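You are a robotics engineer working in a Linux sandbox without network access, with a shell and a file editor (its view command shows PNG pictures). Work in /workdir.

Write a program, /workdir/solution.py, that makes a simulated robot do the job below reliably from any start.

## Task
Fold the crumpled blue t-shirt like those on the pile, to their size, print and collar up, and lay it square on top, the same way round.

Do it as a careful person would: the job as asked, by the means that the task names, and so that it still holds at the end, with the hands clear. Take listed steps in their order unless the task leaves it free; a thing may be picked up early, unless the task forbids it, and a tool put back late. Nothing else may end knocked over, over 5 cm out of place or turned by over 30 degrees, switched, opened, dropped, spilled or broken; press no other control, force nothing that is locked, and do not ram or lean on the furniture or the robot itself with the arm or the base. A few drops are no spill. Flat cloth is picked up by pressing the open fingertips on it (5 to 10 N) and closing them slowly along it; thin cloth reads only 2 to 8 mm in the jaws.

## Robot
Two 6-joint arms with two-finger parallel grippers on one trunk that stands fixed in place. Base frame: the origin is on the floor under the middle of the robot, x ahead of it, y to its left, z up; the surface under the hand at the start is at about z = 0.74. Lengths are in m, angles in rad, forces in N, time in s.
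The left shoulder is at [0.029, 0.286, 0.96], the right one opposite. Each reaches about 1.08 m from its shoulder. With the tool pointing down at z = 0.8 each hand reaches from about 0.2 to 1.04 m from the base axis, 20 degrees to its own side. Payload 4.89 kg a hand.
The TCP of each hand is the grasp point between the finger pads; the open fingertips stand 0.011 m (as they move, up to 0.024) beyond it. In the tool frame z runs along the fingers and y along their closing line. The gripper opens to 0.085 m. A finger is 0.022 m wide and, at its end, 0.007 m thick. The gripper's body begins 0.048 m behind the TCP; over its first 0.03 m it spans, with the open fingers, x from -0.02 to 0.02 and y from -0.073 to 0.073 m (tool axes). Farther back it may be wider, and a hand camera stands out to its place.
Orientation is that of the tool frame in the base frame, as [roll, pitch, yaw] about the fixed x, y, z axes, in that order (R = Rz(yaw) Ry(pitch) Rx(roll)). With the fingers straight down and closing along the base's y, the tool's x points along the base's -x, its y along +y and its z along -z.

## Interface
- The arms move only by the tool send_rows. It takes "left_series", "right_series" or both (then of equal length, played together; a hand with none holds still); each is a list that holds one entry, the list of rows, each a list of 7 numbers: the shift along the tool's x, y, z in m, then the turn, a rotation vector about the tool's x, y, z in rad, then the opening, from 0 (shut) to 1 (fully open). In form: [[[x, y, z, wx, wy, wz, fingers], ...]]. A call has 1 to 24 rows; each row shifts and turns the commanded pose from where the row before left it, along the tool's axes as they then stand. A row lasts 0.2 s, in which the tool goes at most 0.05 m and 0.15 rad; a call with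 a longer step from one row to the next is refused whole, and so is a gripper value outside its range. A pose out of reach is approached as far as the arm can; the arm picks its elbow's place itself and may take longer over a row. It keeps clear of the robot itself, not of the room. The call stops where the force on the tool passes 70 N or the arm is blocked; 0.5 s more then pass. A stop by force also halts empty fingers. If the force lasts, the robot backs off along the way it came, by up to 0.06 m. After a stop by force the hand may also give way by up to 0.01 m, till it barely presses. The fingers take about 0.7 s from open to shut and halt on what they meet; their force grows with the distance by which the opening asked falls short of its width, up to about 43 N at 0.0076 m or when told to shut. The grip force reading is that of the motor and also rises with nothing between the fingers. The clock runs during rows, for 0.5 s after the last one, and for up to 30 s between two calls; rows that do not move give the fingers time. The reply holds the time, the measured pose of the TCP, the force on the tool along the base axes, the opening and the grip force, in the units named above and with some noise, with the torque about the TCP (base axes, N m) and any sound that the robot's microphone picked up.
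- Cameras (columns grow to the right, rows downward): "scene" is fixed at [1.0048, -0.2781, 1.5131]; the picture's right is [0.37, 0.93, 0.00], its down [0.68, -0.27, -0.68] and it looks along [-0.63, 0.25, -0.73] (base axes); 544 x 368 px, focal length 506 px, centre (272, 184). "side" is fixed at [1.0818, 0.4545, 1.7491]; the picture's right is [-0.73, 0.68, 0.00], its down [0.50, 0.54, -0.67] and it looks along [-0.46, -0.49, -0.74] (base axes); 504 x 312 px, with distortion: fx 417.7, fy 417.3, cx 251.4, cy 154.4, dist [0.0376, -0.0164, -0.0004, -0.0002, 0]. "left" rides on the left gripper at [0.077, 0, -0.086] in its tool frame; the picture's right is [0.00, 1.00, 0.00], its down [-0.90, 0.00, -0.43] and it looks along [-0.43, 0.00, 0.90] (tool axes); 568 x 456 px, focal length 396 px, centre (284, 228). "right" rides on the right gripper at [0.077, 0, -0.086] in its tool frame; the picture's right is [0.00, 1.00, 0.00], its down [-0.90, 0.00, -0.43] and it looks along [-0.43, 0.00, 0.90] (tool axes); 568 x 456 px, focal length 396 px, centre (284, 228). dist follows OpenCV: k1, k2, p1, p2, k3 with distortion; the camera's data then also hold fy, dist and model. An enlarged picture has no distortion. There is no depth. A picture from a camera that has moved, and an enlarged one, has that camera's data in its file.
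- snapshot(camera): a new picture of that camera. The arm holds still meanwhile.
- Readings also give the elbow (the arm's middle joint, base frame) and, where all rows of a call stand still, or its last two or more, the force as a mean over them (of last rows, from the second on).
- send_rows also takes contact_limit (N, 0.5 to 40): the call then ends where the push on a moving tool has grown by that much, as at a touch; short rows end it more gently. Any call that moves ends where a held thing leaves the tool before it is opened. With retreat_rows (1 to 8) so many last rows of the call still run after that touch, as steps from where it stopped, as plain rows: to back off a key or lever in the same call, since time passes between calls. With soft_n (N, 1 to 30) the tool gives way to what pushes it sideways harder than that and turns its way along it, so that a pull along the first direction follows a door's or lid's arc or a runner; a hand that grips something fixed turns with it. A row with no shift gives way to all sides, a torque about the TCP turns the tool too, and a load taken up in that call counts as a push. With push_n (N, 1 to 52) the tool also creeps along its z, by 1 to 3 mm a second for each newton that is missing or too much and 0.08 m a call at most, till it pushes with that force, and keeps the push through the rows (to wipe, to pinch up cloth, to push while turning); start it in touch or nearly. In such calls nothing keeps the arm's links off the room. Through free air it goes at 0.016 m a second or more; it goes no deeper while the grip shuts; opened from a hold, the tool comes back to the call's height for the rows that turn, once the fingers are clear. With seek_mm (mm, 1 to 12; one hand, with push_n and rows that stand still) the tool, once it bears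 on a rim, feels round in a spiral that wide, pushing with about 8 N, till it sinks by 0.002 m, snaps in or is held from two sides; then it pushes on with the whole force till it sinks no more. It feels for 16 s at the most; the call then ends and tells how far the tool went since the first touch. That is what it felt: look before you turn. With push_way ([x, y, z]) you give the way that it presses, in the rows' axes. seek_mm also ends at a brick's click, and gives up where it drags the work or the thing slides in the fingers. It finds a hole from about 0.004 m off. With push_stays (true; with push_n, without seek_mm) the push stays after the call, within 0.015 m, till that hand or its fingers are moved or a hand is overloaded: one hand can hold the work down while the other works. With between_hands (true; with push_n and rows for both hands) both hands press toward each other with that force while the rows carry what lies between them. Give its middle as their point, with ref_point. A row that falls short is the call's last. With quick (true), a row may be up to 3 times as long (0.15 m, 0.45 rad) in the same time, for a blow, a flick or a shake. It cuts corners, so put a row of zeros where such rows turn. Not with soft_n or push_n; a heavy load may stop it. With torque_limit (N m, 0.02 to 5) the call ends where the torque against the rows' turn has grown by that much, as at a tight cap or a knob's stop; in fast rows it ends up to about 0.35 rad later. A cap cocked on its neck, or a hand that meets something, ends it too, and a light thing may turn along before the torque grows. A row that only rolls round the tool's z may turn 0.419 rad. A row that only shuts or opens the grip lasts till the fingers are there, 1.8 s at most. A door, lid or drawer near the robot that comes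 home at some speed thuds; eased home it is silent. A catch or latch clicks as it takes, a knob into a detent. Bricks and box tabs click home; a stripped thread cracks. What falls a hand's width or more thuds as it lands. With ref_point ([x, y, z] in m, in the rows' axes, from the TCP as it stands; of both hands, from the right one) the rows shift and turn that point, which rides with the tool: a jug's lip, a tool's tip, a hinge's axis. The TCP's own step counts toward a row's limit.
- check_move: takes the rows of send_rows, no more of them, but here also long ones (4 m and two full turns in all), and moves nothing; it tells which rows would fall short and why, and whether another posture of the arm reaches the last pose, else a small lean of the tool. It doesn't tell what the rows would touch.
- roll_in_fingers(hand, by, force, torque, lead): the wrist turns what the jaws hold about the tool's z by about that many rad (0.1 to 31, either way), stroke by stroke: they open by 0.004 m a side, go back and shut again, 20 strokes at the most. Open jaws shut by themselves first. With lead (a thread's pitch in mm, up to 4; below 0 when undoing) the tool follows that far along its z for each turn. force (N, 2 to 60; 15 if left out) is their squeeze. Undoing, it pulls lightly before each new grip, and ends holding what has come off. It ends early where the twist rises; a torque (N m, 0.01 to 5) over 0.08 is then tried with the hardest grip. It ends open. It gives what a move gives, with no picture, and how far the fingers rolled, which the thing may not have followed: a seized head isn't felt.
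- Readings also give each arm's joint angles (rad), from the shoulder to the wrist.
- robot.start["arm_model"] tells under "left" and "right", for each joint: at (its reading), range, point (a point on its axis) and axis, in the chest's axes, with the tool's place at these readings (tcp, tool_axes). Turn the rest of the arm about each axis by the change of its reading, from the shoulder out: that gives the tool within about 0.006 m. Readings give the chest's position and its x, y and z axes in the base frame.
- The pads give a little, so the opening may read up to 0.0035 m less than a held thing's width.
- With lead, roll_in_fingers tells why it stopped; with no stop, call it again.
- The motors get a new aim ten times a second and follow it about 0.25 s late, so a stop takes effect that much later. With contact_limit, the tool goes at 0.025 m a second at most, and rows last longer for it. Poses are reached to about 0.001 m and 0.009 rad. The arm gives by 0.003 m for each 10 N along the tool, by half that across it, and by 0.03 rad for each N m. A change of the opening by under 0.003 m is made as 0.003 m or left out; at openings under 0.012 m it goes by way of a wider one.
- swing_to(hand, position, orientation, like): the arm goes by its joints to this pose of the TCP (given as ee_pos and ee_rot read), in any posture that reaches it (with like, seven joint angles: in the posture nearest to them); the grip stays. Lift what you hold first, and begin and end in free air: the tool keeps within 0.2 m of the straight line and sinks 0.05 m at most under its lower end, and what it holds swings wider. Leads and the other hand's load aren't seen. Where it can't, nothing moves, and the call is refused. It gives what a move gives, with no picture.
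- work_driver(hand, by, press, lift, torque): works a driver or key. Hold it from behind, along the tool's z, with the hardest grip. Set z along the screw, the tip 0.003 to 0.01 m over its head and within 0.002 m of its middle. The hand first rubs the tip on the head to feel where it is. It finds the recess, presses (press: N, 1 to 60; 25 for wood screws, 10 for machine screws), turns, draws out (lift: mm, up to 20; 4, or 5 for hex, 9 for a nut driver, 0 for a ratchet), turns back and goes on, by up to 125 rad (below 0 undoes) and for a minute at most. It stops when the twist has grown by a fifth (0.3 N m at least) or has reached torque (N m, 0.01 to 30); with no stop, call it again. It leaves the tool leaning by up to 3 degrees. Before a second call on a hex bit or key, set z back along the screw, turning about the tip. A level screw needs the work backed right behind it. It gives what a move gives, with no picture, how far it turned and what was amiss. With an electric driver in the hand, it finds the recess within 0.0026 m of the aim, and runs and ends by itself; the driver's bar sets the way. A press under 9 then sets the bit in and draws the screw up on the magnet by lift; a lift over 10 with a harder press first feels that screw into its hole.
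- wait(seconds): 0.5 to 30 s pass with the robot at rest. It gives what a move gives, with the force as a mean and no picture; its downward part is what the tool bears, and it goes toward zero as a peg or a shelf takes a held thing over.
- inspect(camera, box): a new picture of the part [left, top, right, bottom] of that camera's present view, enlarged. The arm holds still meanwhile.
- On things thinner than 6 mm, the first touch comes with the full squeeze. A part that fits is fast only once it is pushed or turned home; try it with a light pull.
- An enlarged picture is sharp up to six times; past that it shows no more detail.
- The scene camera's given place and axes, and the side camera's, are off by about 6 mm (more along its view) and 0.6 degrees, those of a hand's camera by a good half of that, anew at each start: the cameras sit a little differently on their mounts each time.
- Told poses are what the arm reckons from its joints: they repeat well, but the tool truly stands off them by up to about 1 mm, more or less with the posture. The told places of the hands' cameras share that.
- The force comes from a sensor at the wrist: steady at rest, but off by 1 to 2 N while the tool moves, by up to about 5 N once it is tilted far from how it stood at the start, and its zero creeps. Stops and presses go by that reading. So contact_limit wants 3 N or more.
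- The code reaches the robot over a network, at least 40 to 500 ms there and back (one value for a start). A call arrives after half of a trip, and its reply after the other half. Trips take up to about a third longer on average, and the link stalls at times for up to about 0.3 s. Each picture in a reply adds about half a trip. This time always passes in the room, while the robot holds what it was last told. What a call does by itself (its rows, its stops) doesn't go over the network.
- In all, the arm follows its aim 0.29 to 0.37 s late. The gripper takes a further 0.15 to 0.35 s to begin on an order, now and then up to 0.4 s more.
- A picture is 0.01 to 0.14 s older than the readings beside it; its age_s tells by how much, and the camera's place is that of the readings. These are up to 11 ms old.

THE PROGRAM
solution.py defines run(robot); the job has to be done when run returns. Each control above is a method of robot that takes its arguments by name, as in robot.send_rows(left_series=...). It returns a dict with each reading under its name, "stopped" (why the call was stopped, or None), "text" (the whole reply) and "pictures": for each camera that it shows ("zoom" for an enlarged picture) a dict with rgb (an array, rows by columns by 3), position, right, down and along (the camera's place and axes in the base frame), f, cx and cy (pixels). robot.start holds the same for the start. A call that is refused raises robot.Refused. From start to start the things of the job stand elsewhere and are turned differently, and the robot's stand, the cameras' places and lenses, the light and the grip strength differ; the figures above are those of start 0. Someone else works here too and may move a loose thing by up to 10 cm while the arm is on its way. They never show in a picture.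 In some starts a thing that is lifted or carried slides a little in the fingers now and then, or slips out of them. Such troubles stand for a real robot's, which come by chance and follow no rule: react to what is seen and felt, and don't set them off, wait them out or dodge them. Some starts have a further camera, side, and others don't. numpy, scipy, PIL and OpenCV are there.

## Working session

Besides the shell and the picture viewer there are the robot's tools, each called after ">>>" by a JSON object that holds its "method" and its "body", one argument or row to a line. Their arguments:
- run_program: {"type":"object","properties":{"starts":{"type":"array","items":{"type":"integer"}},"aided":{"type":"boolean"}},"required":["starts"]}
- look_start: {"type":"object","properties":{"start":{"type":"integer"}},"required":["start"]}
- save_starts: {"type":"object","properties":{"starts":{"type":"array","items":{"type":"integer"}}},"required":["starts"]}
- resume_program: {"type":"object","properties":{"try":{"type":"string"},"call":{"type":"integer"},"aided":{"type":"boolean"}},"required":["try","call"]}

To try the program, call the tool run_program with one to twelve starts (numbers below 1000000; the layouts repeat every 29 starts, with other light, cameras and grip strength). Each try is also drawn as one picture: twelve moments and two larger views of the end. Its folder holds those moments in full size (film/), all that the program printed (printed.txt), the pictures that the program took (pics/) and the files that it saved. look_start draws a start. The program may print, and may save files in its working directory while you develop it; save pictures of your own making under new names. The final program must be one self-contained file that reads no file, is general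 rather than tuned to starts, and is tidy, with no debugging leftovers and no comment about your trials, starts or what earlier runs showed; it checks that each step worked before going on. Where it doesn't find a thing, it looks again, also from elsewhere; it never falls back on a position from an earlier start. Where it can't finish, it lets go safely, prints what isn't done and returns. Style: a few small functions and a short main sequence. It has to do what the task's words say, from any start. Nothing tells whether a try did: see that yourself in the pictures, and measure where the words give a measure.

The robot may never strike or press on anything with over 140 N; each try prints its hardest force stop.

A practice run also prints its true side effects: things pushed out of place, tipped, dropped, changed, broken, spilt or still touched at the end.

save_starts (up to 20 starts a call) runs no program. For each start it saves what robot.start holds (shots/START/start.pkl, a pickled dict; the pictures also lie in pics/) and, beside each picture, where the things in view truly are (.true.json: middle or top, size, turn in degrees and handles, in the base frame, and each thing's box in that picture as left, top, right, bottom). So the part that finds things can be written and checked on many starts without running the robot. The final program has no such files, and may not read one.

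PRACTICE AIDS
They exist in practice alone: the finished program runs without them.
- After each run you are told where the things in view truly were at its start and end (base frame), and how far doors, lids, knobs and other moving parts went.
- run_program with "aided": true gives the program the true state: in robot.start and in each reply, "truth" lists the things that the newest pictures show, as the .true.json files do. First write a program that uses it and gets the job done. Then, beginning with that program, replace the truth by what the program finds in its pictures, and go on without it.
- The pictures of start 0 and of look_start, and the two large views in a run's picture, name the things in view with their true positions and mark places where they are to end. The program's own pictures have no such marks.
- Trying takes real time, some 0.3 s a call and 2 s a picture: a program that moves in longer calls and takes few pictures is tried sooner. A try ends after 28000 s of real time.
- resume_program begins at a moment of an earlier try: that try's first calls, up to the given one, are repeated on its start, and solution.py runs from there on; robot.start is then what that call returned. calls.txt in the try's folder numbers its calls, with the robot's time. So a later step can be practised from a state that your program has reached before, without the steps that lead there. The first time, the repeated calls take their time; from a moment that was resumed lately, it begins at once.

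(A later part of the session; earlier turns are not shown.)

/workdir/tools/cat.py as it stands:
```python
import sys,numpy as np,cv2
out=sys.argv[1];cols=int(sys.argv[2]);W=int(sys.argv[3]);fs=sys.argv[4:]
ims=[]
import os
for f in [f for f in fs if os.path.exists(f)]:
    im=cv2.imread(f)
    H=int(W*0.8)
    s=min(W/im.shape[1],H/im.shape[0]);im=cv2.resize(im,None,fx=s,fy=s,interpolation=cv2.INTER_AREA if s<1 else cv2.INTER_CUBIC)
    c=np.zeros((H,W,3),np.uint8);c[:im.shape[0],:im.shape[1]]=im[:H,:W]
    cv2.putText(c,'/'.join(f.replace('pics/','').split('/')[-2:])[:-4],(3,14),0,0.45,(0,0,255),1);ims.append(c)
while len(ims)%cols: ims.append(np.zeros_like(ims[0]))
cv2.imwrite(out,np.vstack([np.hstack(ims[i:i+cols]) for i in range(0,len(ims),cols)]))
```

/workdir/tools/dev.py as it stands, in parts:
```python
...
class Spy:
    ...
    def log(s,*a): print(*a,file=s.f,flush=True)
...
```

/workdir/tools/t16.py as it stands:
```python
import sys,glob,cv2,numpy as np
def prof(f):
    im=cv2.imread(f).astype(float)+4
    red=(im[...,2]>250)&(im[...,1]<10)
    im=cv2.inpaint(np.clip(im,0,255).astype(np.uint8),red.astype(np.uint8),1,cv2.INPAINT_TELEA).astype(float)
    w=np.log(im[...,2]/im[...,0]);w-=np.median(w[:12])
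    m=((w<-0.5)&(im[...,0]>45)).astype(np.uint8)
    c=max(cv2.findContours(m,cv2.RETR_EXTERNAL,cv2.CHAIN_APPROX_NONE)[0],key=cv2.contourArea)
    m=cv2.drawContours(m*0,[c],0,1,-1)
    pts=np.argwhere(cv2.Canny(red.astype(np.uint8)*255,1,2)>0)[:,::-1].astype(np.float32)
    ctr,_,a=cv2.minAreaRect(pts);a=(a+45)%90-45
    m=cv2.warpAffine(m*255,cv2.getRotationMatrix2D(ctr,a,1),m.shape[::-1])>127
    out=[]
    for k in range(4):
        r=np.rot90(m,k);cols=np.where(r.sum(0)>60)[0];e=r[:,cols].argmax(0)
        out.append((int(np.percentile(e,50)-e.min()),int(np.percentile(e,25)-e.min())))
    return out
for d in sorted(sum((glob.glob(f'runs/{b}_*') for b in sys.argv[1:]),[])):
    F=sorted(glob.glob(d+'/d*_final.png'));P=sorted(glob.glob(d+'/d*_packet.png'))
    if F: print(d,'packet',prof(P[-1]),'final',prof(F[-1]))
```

View /workdir/view/a.png

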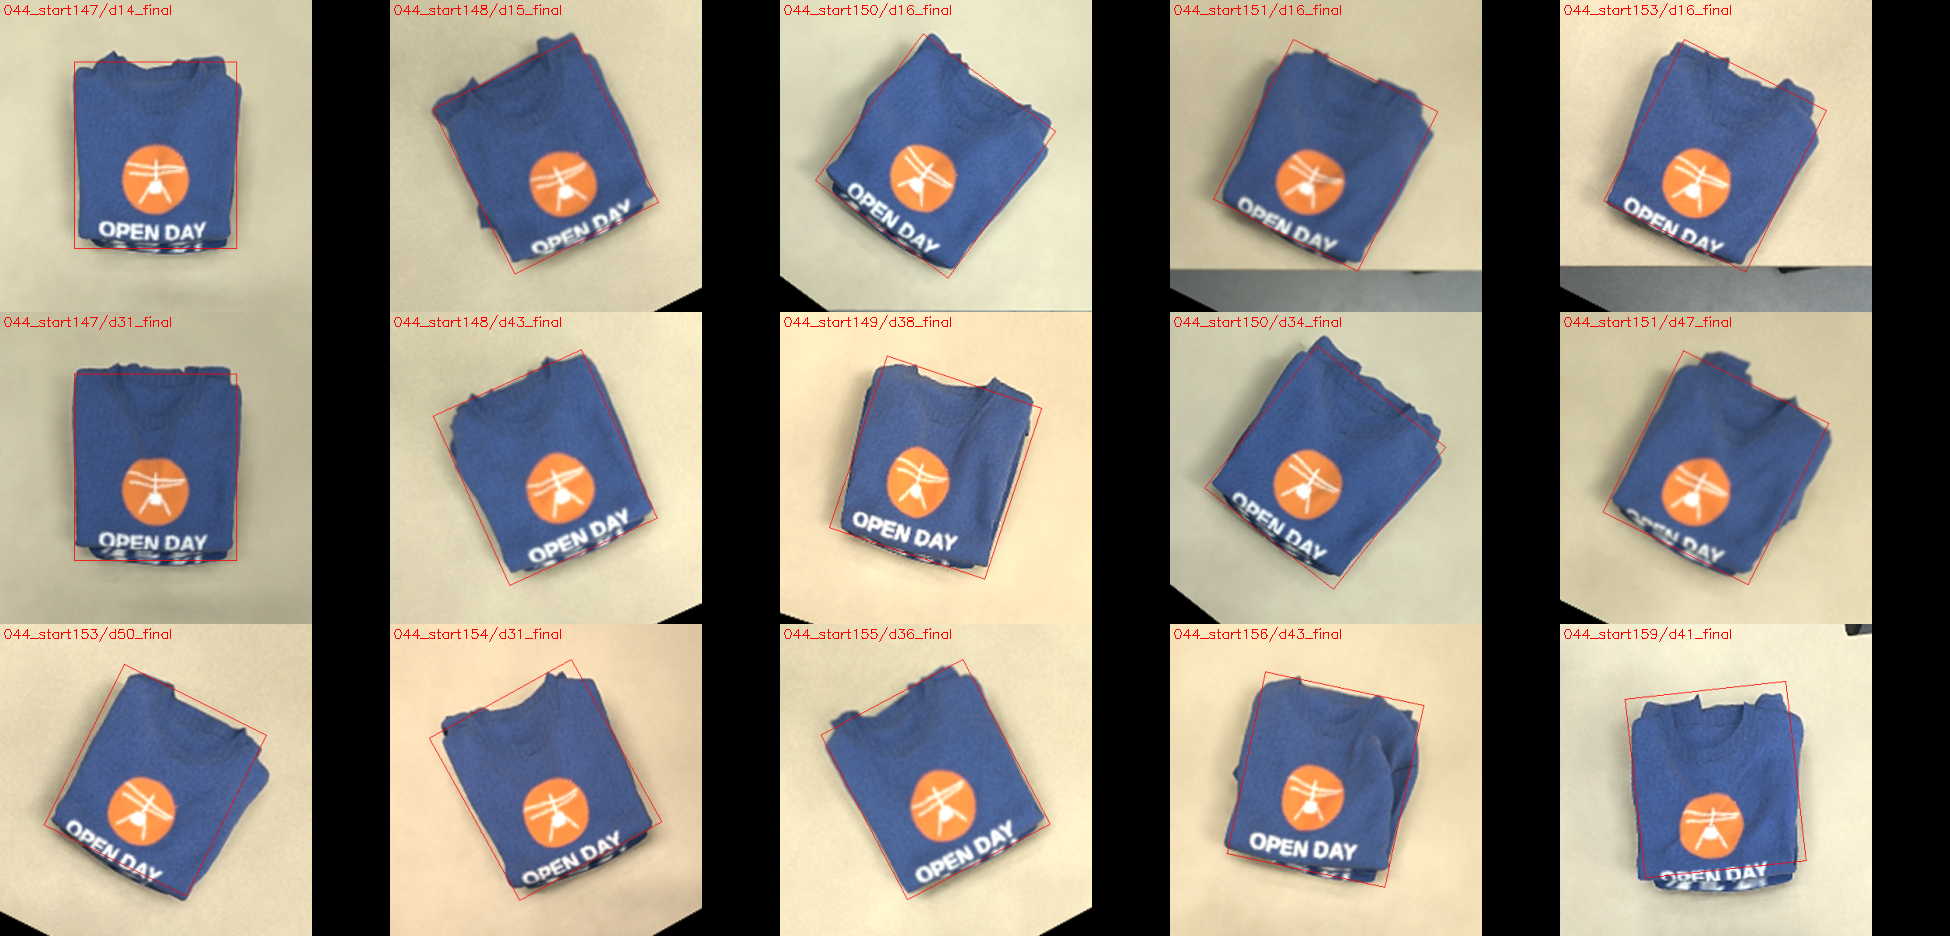

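View /workdir/view/b.png

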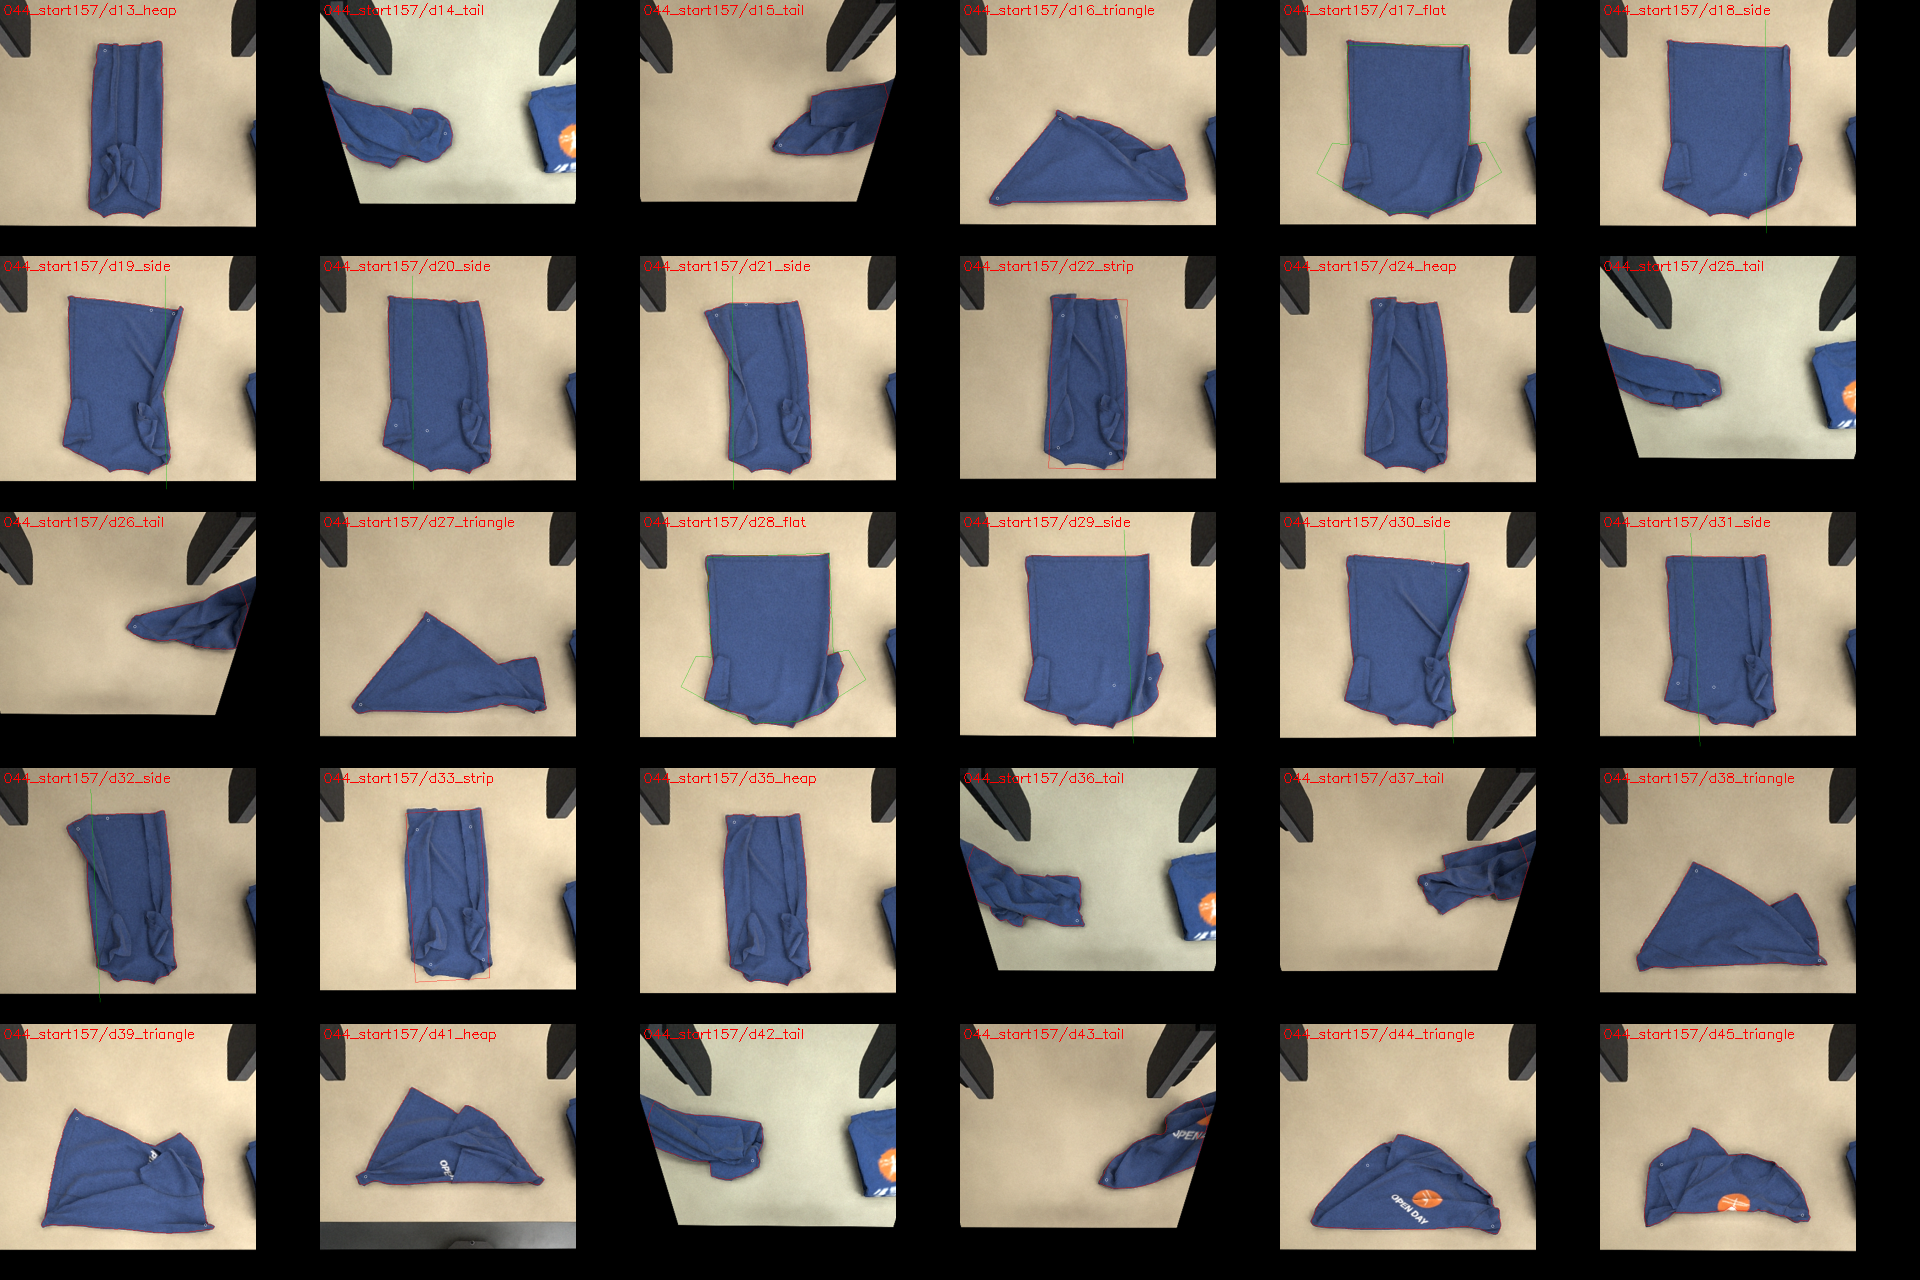

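```bash
cd /workdir; python tools/t16.py 037 038 044; python tools/cat.py view/a.png 4 480 runs/044_start148/d11_strip.png runs/044_start148/d13_packet.png runs/044_start148/d15_final.png runs/044_start148/d01_pile.png  runs/038_start90/d10_strip.png runs/038_start90/d13_packet.png runs/038_start90/d14_final.png runs/038_start90/d01_pile.png runs/044_start159/d3[6789]*.png
```

```text
runs/037_start78 packet [(20, 11), (3, 1), (3, 2), (5, 4)] final [(11, 8), (3, 2), (7, 4), (4, 2)]
runs/037_start79 packet [(8, 4), (6, 5), (9, 1), (4, 2)] final [(12, 6), (4, 2), (9, 6), (3, 2)]
runs/037_start81 packet [(12, 10), (2, 1), (5, 2), (5, 2)] final [(10, 5), (13, 5), (9, 7), (11, 7)]
runs/037_start82 packet [(11, 5), (4, 2), (3, 2), (4, 2)] final [(15, 13), (8, 6), (9, 3), (6, 1)]
runs/037_start83 packet [(11, 6), (5, 3), (23, 3), (5, 2)] final [(12, 9), (3, 2), (9, 5), (7, 5)]
runs/037_start84 packet [(11, 8), (3, 3), (6, 1), (3, 1)] final [(24, 15), (17, 8), (17, 5), (9, 7)]
runs/037_start85 packet [(15, 12), (1, 1), (2, 1), (3, 1)] final [(17, 7), (12, 5), (7, 4), (11, 9)]
runs/037_start86 packet [(7, 4), (4, 2), (16, 1), (5, 4)] final [(11, 9), (4, 2), (10, 5), (1, 1)]
runs/037_start87 packet [(9, 6), (2, 2), (4, 1), (2, 1)] final [(11, 7), (10, 5), (9, 6), (4, 2)]
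runs/037_start88 packet [(19, 14), (4, 2), (4, 2), (3, 2)] final [(9, 3), (7, 5), (8, 6), (16, 7)]
runs/037_start89 packet [(10, 6), (3, 3), (24, 6), (1, 1)] final [(5, 3), (2, 0), (17, 7), (6, 2)]Traceback (most recent call last):
  File "/workdir/tools/t16.py", line 20, in <module>
    if F: print(d,'packet',prof(P[-1]),'final',prof(F[-1]))
                                ~^^^^
IndexError: list index out of range
```

View /workdir/view/a.png

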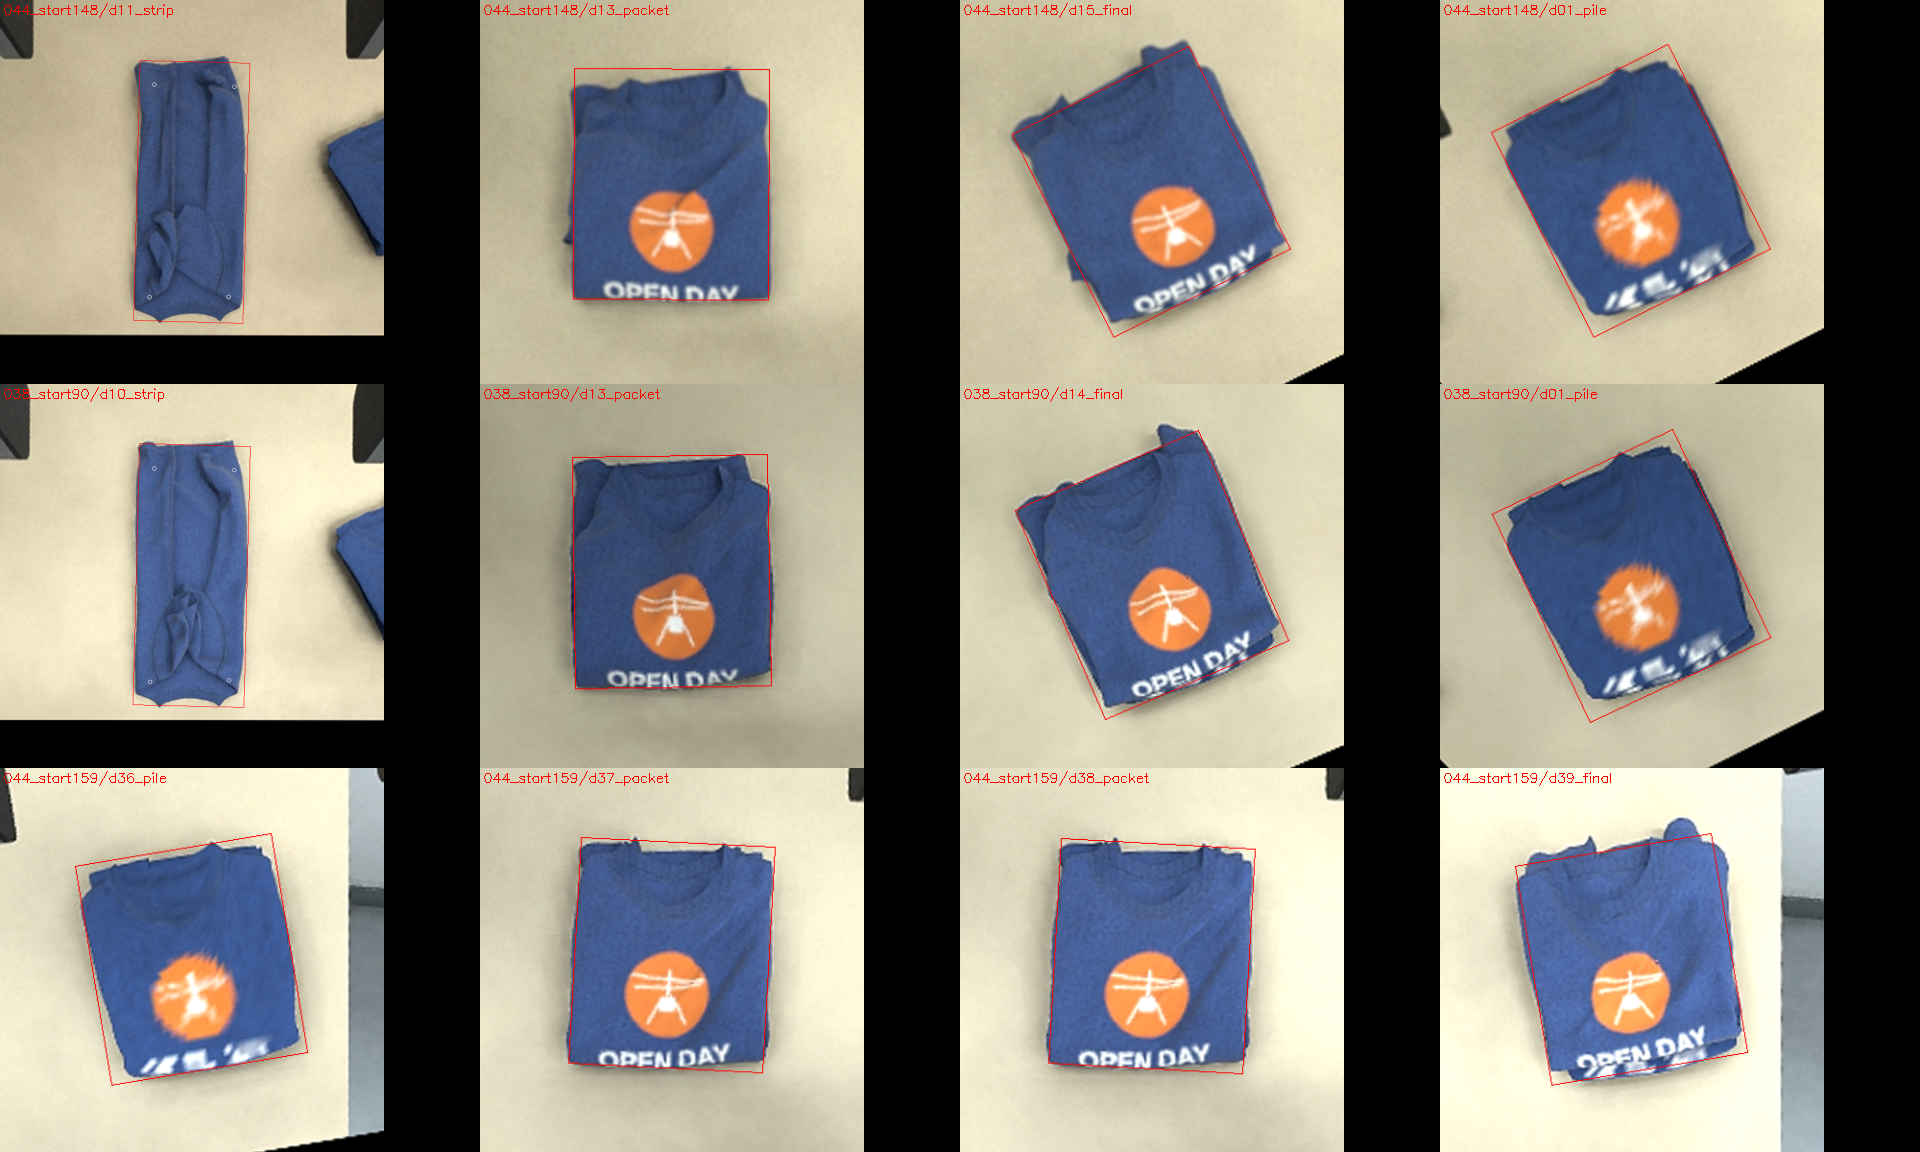

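```bash
cd /workdir; cat > tools/t21.py <<'E'
import glob,sys,re,cv2,numpy as np
ims=[]
for d in sorted(sum((glob.glob(f'runs/{b}_*') for b in sys.argv[1:]),[])):
    L=[l for l in open(d+'/log.txt') if l.startswith('>> hem out')]
    S=sorted(glob.glob(d+'/d*_side.png')+glob.glob(d+'/d*_strip.png'));k=0;side=[f for f in S if 'side' in f]
    if len(side)!=2*len(L): print('skip',d);continue
    for i,l in enumerate(L):
        if float(l.split()[3])<=0.05:
            j=S.index(side[2*i]); print(d,i,l.strip())
            for f in S[j:j+3]:
                im=cv2.imread(f)[60:660,90:630];cv2.putText(im,f[5:-4]+' '+l.split()[3],(5,30),0,0.8,(0,0,255),2);ims.append(cv2.resize(im,(306,340),interpolation=cv2.INTER_AREA))
while len(ims)%6: ims.append(ims[0]*0)
cv2.imwrite('view/a.png',np.vstack([np.hstack(ims[i:i+6]) for i in range(0,len(ims),6)]))
E
python tools/t21.py 044
```

```text
runs/044_start148 0 >> hem out 0.048
runs/044_start149 1 >> hem out 0.028
runs/044_start151 2 >> hem out 0.05
runs/044_start151 4 >> hem out 0.046
runs/044_start159 0 >> hem out 0.044
runs/044_start159 2 >> hem out 0.043
```

View /workdir/view/a.png

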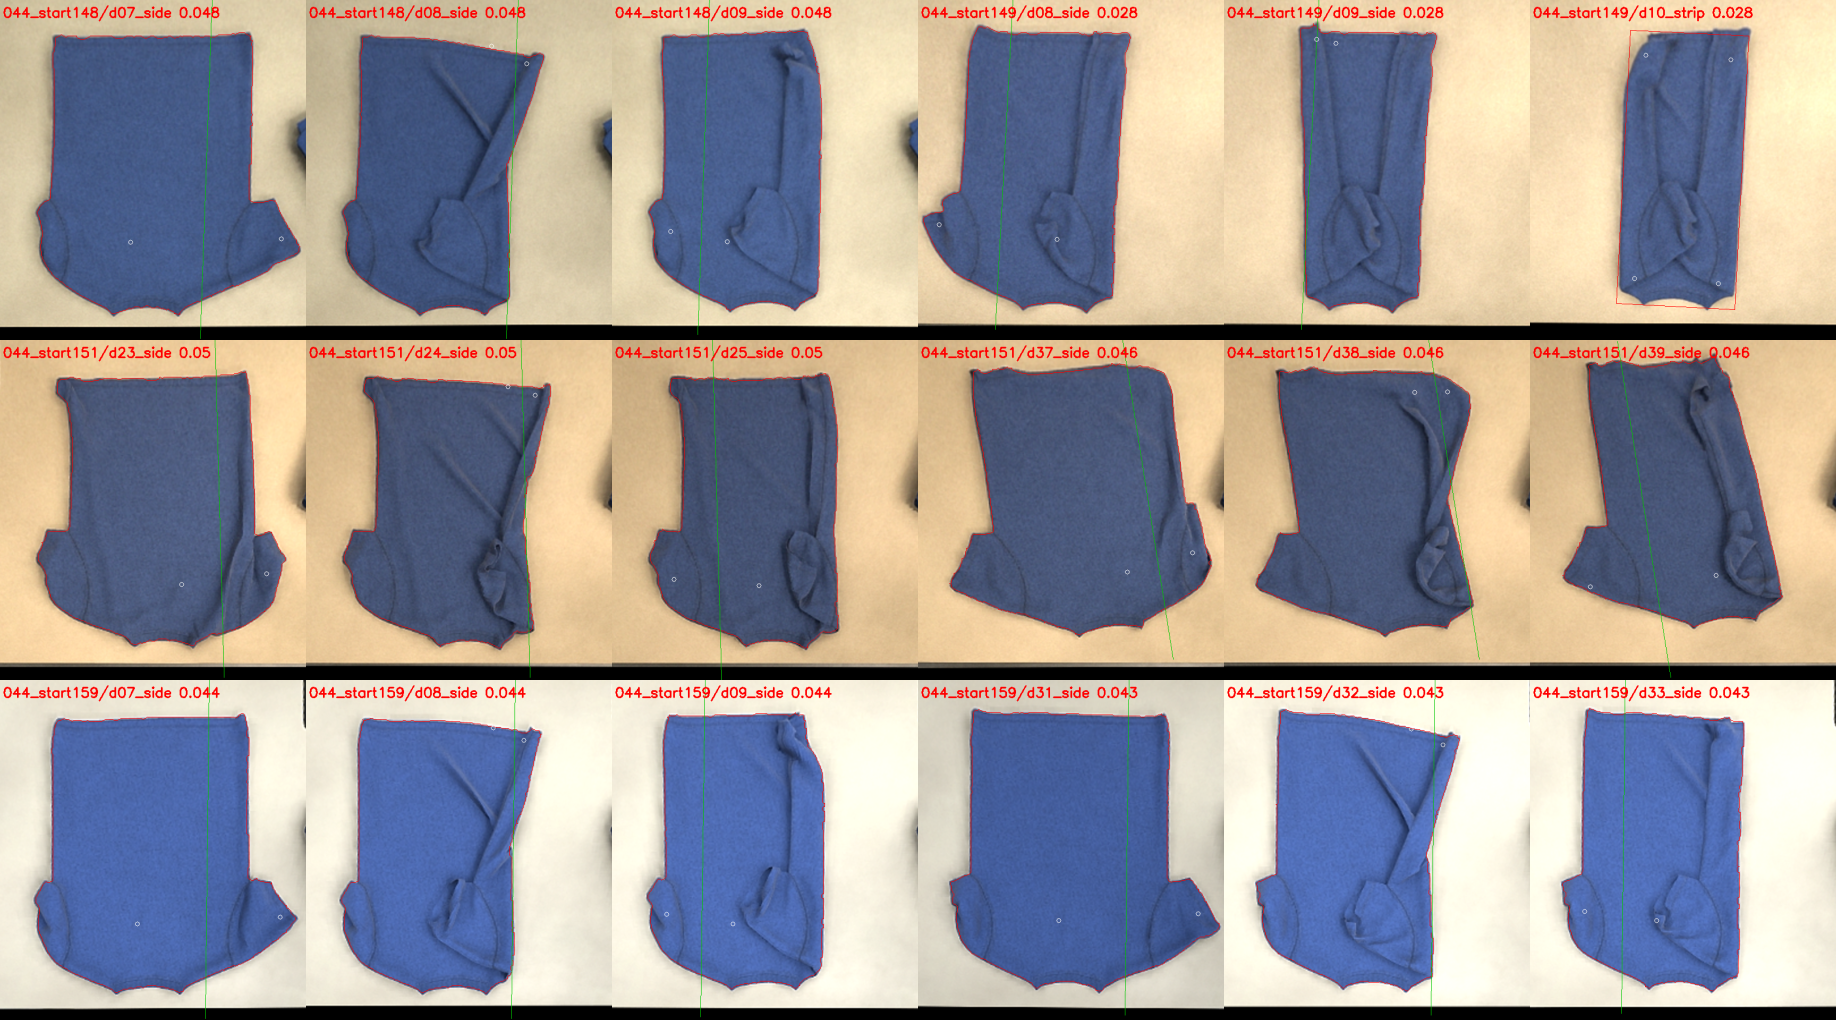

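```bash
cd /workdir; python tools/t21.py 036 037 038; python tools/t18.py 036 037 038 044 | cut -c1-170
```

```text
runs/036_start65 1 >> hem out 0.022
runs/036_start65 2 >> hem out 0.044
runs/036_start68 1 >> hem out 0.041
runs/036_start69 1 >> hem out 0.017
runs/036_start69 3 >> hem out 0.015
runs/036_start71 0 >> hem out 0.016
runs/036_start71 1 >> hem out 0.032
runs/036_start73 2 >> hem out 0.041
runs/036_start76 1 >> hem out 0.05
runs/036_start76 3 >> hem out 0.029
runs/037_start88 0 >> hem out 0.048
runs/038_start101 0 >> hem out 0.041
runs/038_start101 1 >> hem out 0.025
runs/038_start117 1 >> hem out 0.035
runs/038_start138 0 >> hem out 0.049
runs/038_start146 1 >> hem out 0.032
runs/038_start90 0 >> hem out 0.05
runs/038_start93 1 >> hem out 0.046
runs/038_start95 1 >> hem out 0.018
L00 037_start87 [0.69 0.11] pick -0.237 gap [2.5] OUT 0.067 pick 0.165 gap [5.5] OUT 0.070 | 0.197 0.204
L01 037_start88 [0.79 0.15] pick -0.236 gap [2.3] OUT 0.048 catch 3.5 pick 0.208 gap [4.1] OUT 0.060 | 0.2 0.218
L01 038_start117 [0.79 0.01] pick -0.205 gap [2.4] OUT 0.066 pick 0.201 gap [2.4] OUT 0.035 catch 3.6 | 0.215 0.23
L01 038_start117 [0.79 0.01] pick -0.230 gap [3.2] OUT 0.066 pick 0.187 gap [4.4] OUT 0.066 | 0.186 0.196
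L01 038_start146 [0.79 0.01] pick -0.238 gap [2.5] OUT 0.070 pick 0.213 gap [2.5] OUT 0.032 catch 4.7 | 0.215 0.227
L02 037_start89 [0.62 0.14] pick -0.179 gap [3.5] OUT 0.072 pick 0.170 gap [3.5] OUT 0.076 | 0.195 0.203
L02 044_start147 [0.61 0.14] pick -0.202 gap [3.6] OUT 0.055 pick 0.184 gap [2.7] OUT 0.060 | 0.194 0.205
L02 044_start147 [0.61 0.13] pick -0.176 gap [3.6] OUT 0.066 pick 0.177 gap [3.6] OUT 0.058 | 0.195 0.203
L03 038_start90 [0.67 0.22] pick -0.209 gap [2.4] OUT 0.050 catch 3.3 pick 0.180 gap [2.9] OUT 0.069 | 0.201 0.21
L03 044_start148 [0.68 0.21] pick -0.238 gap [2.9] OUT 0.048 catch 3.5 pick 0.153 gap [4.8] OUT 0.076 | 0.198 0.21
L03 044_start148 [0.68 0.22] pick -0.237 gap [2.4] OUT 0.063 pick 0.191 gap [4.0] OUT 0.069 | 0.197 0.207
L04 044_start149 [0.69 0.03] pick -0.219 gap [3.3] OUT 0.057 pick 0.211 gap [2.4] OUT 0.028 catch 4.4 | 0.207 0.216
L04 044_start149 [0.7  0.02] pick -0.192 gap [4.4] OUT 0.067 pick 0.190 gap [3.3] OUT 0.055 | 0.196 0.21
L05 038_start92 [0.75 0.11] pick -0.213 gap [4.8] OUT 0.063 pick 0.187 gap [2.9] OUT 0.063 | 0.201 0.208
L05 044_start150 [0.75 0.13] pick -0.239 gap [2.4] OUT 0.062 pick 0.165 gap [4.3] OUT 0.070 | 0.208 0.217
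L05 044_start150 [0.75 0.12] pick -0.227 gap [1.9] OUT 0.063 pick 0.176 gap [7.7] OUT 0.076 | 0.208 0.216
L06 038_start93 [0.79 0.02] pick -0.237 gap [2.9] OUT 0.066 pick 0.230 gap [2.3] OUT 0.046 catch 4.8 | 0.203 0.21
L06 044_start151 [0.79 0.01] pick -0.228 gap [3.3] OUT 0.059 pick 0.184 gap [7.3] OUT 0.059 | 0.203 0.213
L06 044_start151 [ 0.78 -0.01] pick -0.182 gap [2.4] OUT 0.050 catch 2.9 pick 0.179 gap [3.5] OUT 0.082 | 0.21 0.223
L06 044_start151 [ 0.8  -0.02] pick -0.167 gap [4.4] OUT 0.046 catch 5.3 pick 0.216 gap [4.0] OUT 0.057 | 0.201 0.217
L07 036_start65 [0.67 0.05] pick -0.179 gap [4.3] OUT 0.065 pick 0.233 gap [3.2] OUT 0.022 catch 5.2 | 0.209 0.219
L07 036_start65 [0.67 0.05] pick -0.206 gap [4.1] OUT 0.044 catch 4.3 pick 0.229 gap [2.4] OUT 0.070 | 0.209 0.221
L07 036_start65 [0.67 0.04] pick -0.195 gap [2.8] OUT 0.070 pick 0.211 gap [2.8] OUT 0.069 | 0.21 0.217
L07 044_start152 [0.68 0.04] pick -0.230 gap [2.0] OUT 0.064 pick 0.227 gap [2.3] OUT 0.059 | 0.202 0.208
L07 044_start152 [0.68 0.03] pick -0.239 gap [2.3] OUT 0.063 pick 0.169 gap [3.2] OUT 0.076 | 0.209 0.226
L08 036_start66 [0.75 0.1 ] pick -0.211 gap [3.1] OUT 0.060 pick 0.162 gap [2.3] OUT 0.085 | 0.207 0.222
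L08 038_start124 [ 0.79 -0.  ] pick -0.235 gap [2.9] OUT 0.057 pick 0.206 gap [3.6] OUT 0.064 | 0.199 0.209
L08 038_start95 [0.78 0.11] pick -0.209 gap [4.6] OUT 0.058 pick 0.227 gap [4.2] OUT 0.018 catch 6.8 | 0.196 0.201
L08 044_start153 [0.78 0.01] pick -0.237 gap [2.3] OUT 0.062 pick 0.195 gap [3.2] OUT 0.062 | 0.199 0.212
L08 044_start153 [ 0.79 -0.01] pick -0.161 gap [6.0] OUT 0.070 pick 0.189 gap [5.2] OUT 0.063 | 0.193 0.202
L08 044_start153 [0.79 0.  ] pick -0.231 gap [2.9] OUT 0.054 pick 0.204 gap [3.2] OUT 0.056 | 0.194 0.203
L09 036_start67 [0.71 0.  ] pick -0.234 gap [3.2] OUT 0.057 pick 0.210 gap [3.6] OUT 0.065 | 0.202 0.213
L09 044_start154 [0.74 0.01] pick -0.183 gap [4.8] OUT 0.062 pick 0.231 gap [3.2] OUT 0.057 | 0.197 0.205
L09 044_start154 [ 0.74 -0.01] pick -0.177 gap [3.6] OUT 0.063 pick 0.230 gap [2.8] OUT 0.070 | 0.193 0.205
L10 036_start68 [0.62 0.15] pick -0.221 gap [3.5] OUT 0.064 pick 0.232 gap [2.7] OUT 0.041 catch 4.9 | 0.213 0.221
L10 044_start155 [0.67 0.1 ] pick -0.180 gap [4.7] OUT 0.062 pick 0.164 gap [4.7] OUT 0.073 | 0.198 0.207
L10 044_start155 [0.66 0.08] pick -0.189 gap [3.5] OUT 0.068 pick 0.181 gap [4.7] OUT 0.059 | 0.2 0.206
L11 036_start69 [0.67 0.09] pick -0.240 gap [2.6] OUT 0.066 pick 0.229 gap [3.2] OUT 0.017 catch 6.1 | 0.203 0.214
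L11 036_start69 [0.68 0.09] pick -0.209 gap [2.6] OUT 0.060 pick 0.233 gap [2.9] OUT 0.015 catch 6.1 | 0.211 0.219
L11 044_start156 [0.7  0.08] pick -0.194 gap [2.2] OUT 0.071 pick 0.228 gap [2.5] OUT 0.063 | 0.207 0.214
L11 044_start156 [0.7 0.1] pick -0.181 gap [4.0] OUT 0.069 pick 0.198 gap [2.2] OUT 0.055 | 0.207 0.218
L12 036_start70 [0.61 0.13] pick -0.195 gap [3.6] OUT 0.061 pick 0.192 gap [4.0] OUT 0.069 | 0.192 0.205
L12 044_start157 [0.63 0.15] pick -0.207 gap [4.3] OUT 0.056 pick 0.157 gap [5.6] OUT 0.066 | 0.198 0.204
L12 044_start157 [0.62 0.13] pick -0.170 gap [3.2] OUT 0.051 pick 0.151 gap [3.6] OUT 0.072 | 0.223 0.233
L12 044_start157 [0.63 0.12] pick -0.159 gap [3.2] OUT 0.065 pick 0.157 gap [4.0] OUT 0.069 | 0.226 0.236
L13 036_start71 [0.61 0.04] pick -0.230 gap [2.3] OUT 0.016 catch 4.3 pick 0.224 gap [2.3] OUT 0.032 catch 5.2 | 0.212 0.225
L13 036_start71 [0.61 0.05] pick -0.203 gap [2.3] OUT 0.058 pick 0.181 gap [4.3] OUT 0.078 | 0.205 0.212
L14 036_start72 [0.68 0.29] pick -0.195 gap [3.1] OUT 0.061 pick 0.156 gap [5.3] OUT 0.086 | 0.194 0.205
L14 038_start101 [0.69 0.09] pick -0.199 gap [2.8] OUT 0.041 catch 6.0 pick 0.170 gap [3.6] OUT 0.025 catch 4.8 | 0.221 0.234
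L14 038_start130 [0.69 0.11] pick -0.234 gap [2.7] OUT 0.062 pick 0.163 gap [5.7] OUT 0.070 | 0.191 0.204
L14 044_start159 [0.69 0.12] pick -0.234 gap [2.7] OUT 0.044 catch 3.9 pick 0.168 gap [2.7] OUT 0.068 | 0.211 0.222
L14 044_start159 [0.7  0.12] pick -0.229 gap [2.4] OUT 0.043 catch 3.3 pick 0.171 gap [3.9] OUT 0.071 | 0.201 0.208
L15 036_start73 [0.65 0.23] pick -0.203 gap [2.8] OUT 0.059 pick 0.179 gap [2.8] OUT 0.072 | 0.204 0.213
L15 036_start73 [0.66 0.22] pick -0.189 gap [4.8] OUT 0.041 catch 3.6 pick 0.169 gap [4.4] OUT 0.066 | 0.205 0.218
L15 038_start102 [0.66 0.21] pick -0.205 gap [2.5] OUT 0.064 pick 0.165 gap [3.6] OUT 0.075 | 0.197 0.207
L16 036_start74 [0.61 0.12] pick -0.191 gap [3.6] OUT 0.066 pick 0.173 gap [4.7] OUT 0.068 | 0.196 0.203
L18 036_start76 [0.67 0.13] pick -0.231 gap [2.1] OUT 0.071 pick 0.223 gap [4.7] OUT 0.050 | 0.212 0.219
L18 036_start76 [0.68 0.13] pick -0.189 gap [3.6] OUT 0.066 pick 0.235 gap [3.6] OUT 0.029 catch 4.7 | 0.212 0.221
L20 037_start78 [0.69 0.13] pick -0.182 gap [3.6] OUT 0.069 pick 0.176 gap [6.0] OUT 0.069 | 0.194 0.202
L21 037_start79 [0.62 0.11] pick -0.195 gap [3.6] OUT 0.060 pick 0.171 gap [3.6] OUT 0.066 | 0.19 0.2
L22 038_start109 [ 0.66 -0.22] pick -0.167 gap [4.3] OUT 0.067 pick 0.194 gap [3.7] OUT 0.071 | 0.185 0.198
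L22 038_start138 [ 0.65 -0.18] pick -0.178 gap [5.2] OUT 0.049 catch 4.1 pick 0.159 gap [3.7] OUT 0.087 | 0.201 0.219
L23 037_start81 [0.74 0.01] pick -0.231 gap [3.2] OUT 0.059 pick 0.168 gap [5.3] OUT 0.066 | 0.197 0.21
L24 037_start82 [0.62 0.14] pick -0.186 gap [3.5] OUT 0.068 pick 0.188 gap [3.3] OUT 0.064 | 0.194 0.214
L25 037_start83 [0.62 0.08] pick -0.194 gap [3.6] OUT 0.063 pick 0.169 gap [3.9] OUT 0.064 | 0.19 0.204
L26 037_start84 [0.79 0.02] pick -0.236 gap [1.9] OUT 0.065 pick 0.171 gap [3.5] OUT 0.070 | 0.197 0.204
L27 037_start85 [0.67 0.01] pick -0.192 gap [3.3] OUT 0.071 pick 0.164 gap [6.9] OUT 0.067 | 0.193 0.208
L28 037_start86 [0.65 0.2 ] pick -0.205 gap [2.3] OUT 0.069 pick 0.162 gap [4.0] OUT 0.069 | 0.199 0.206
```

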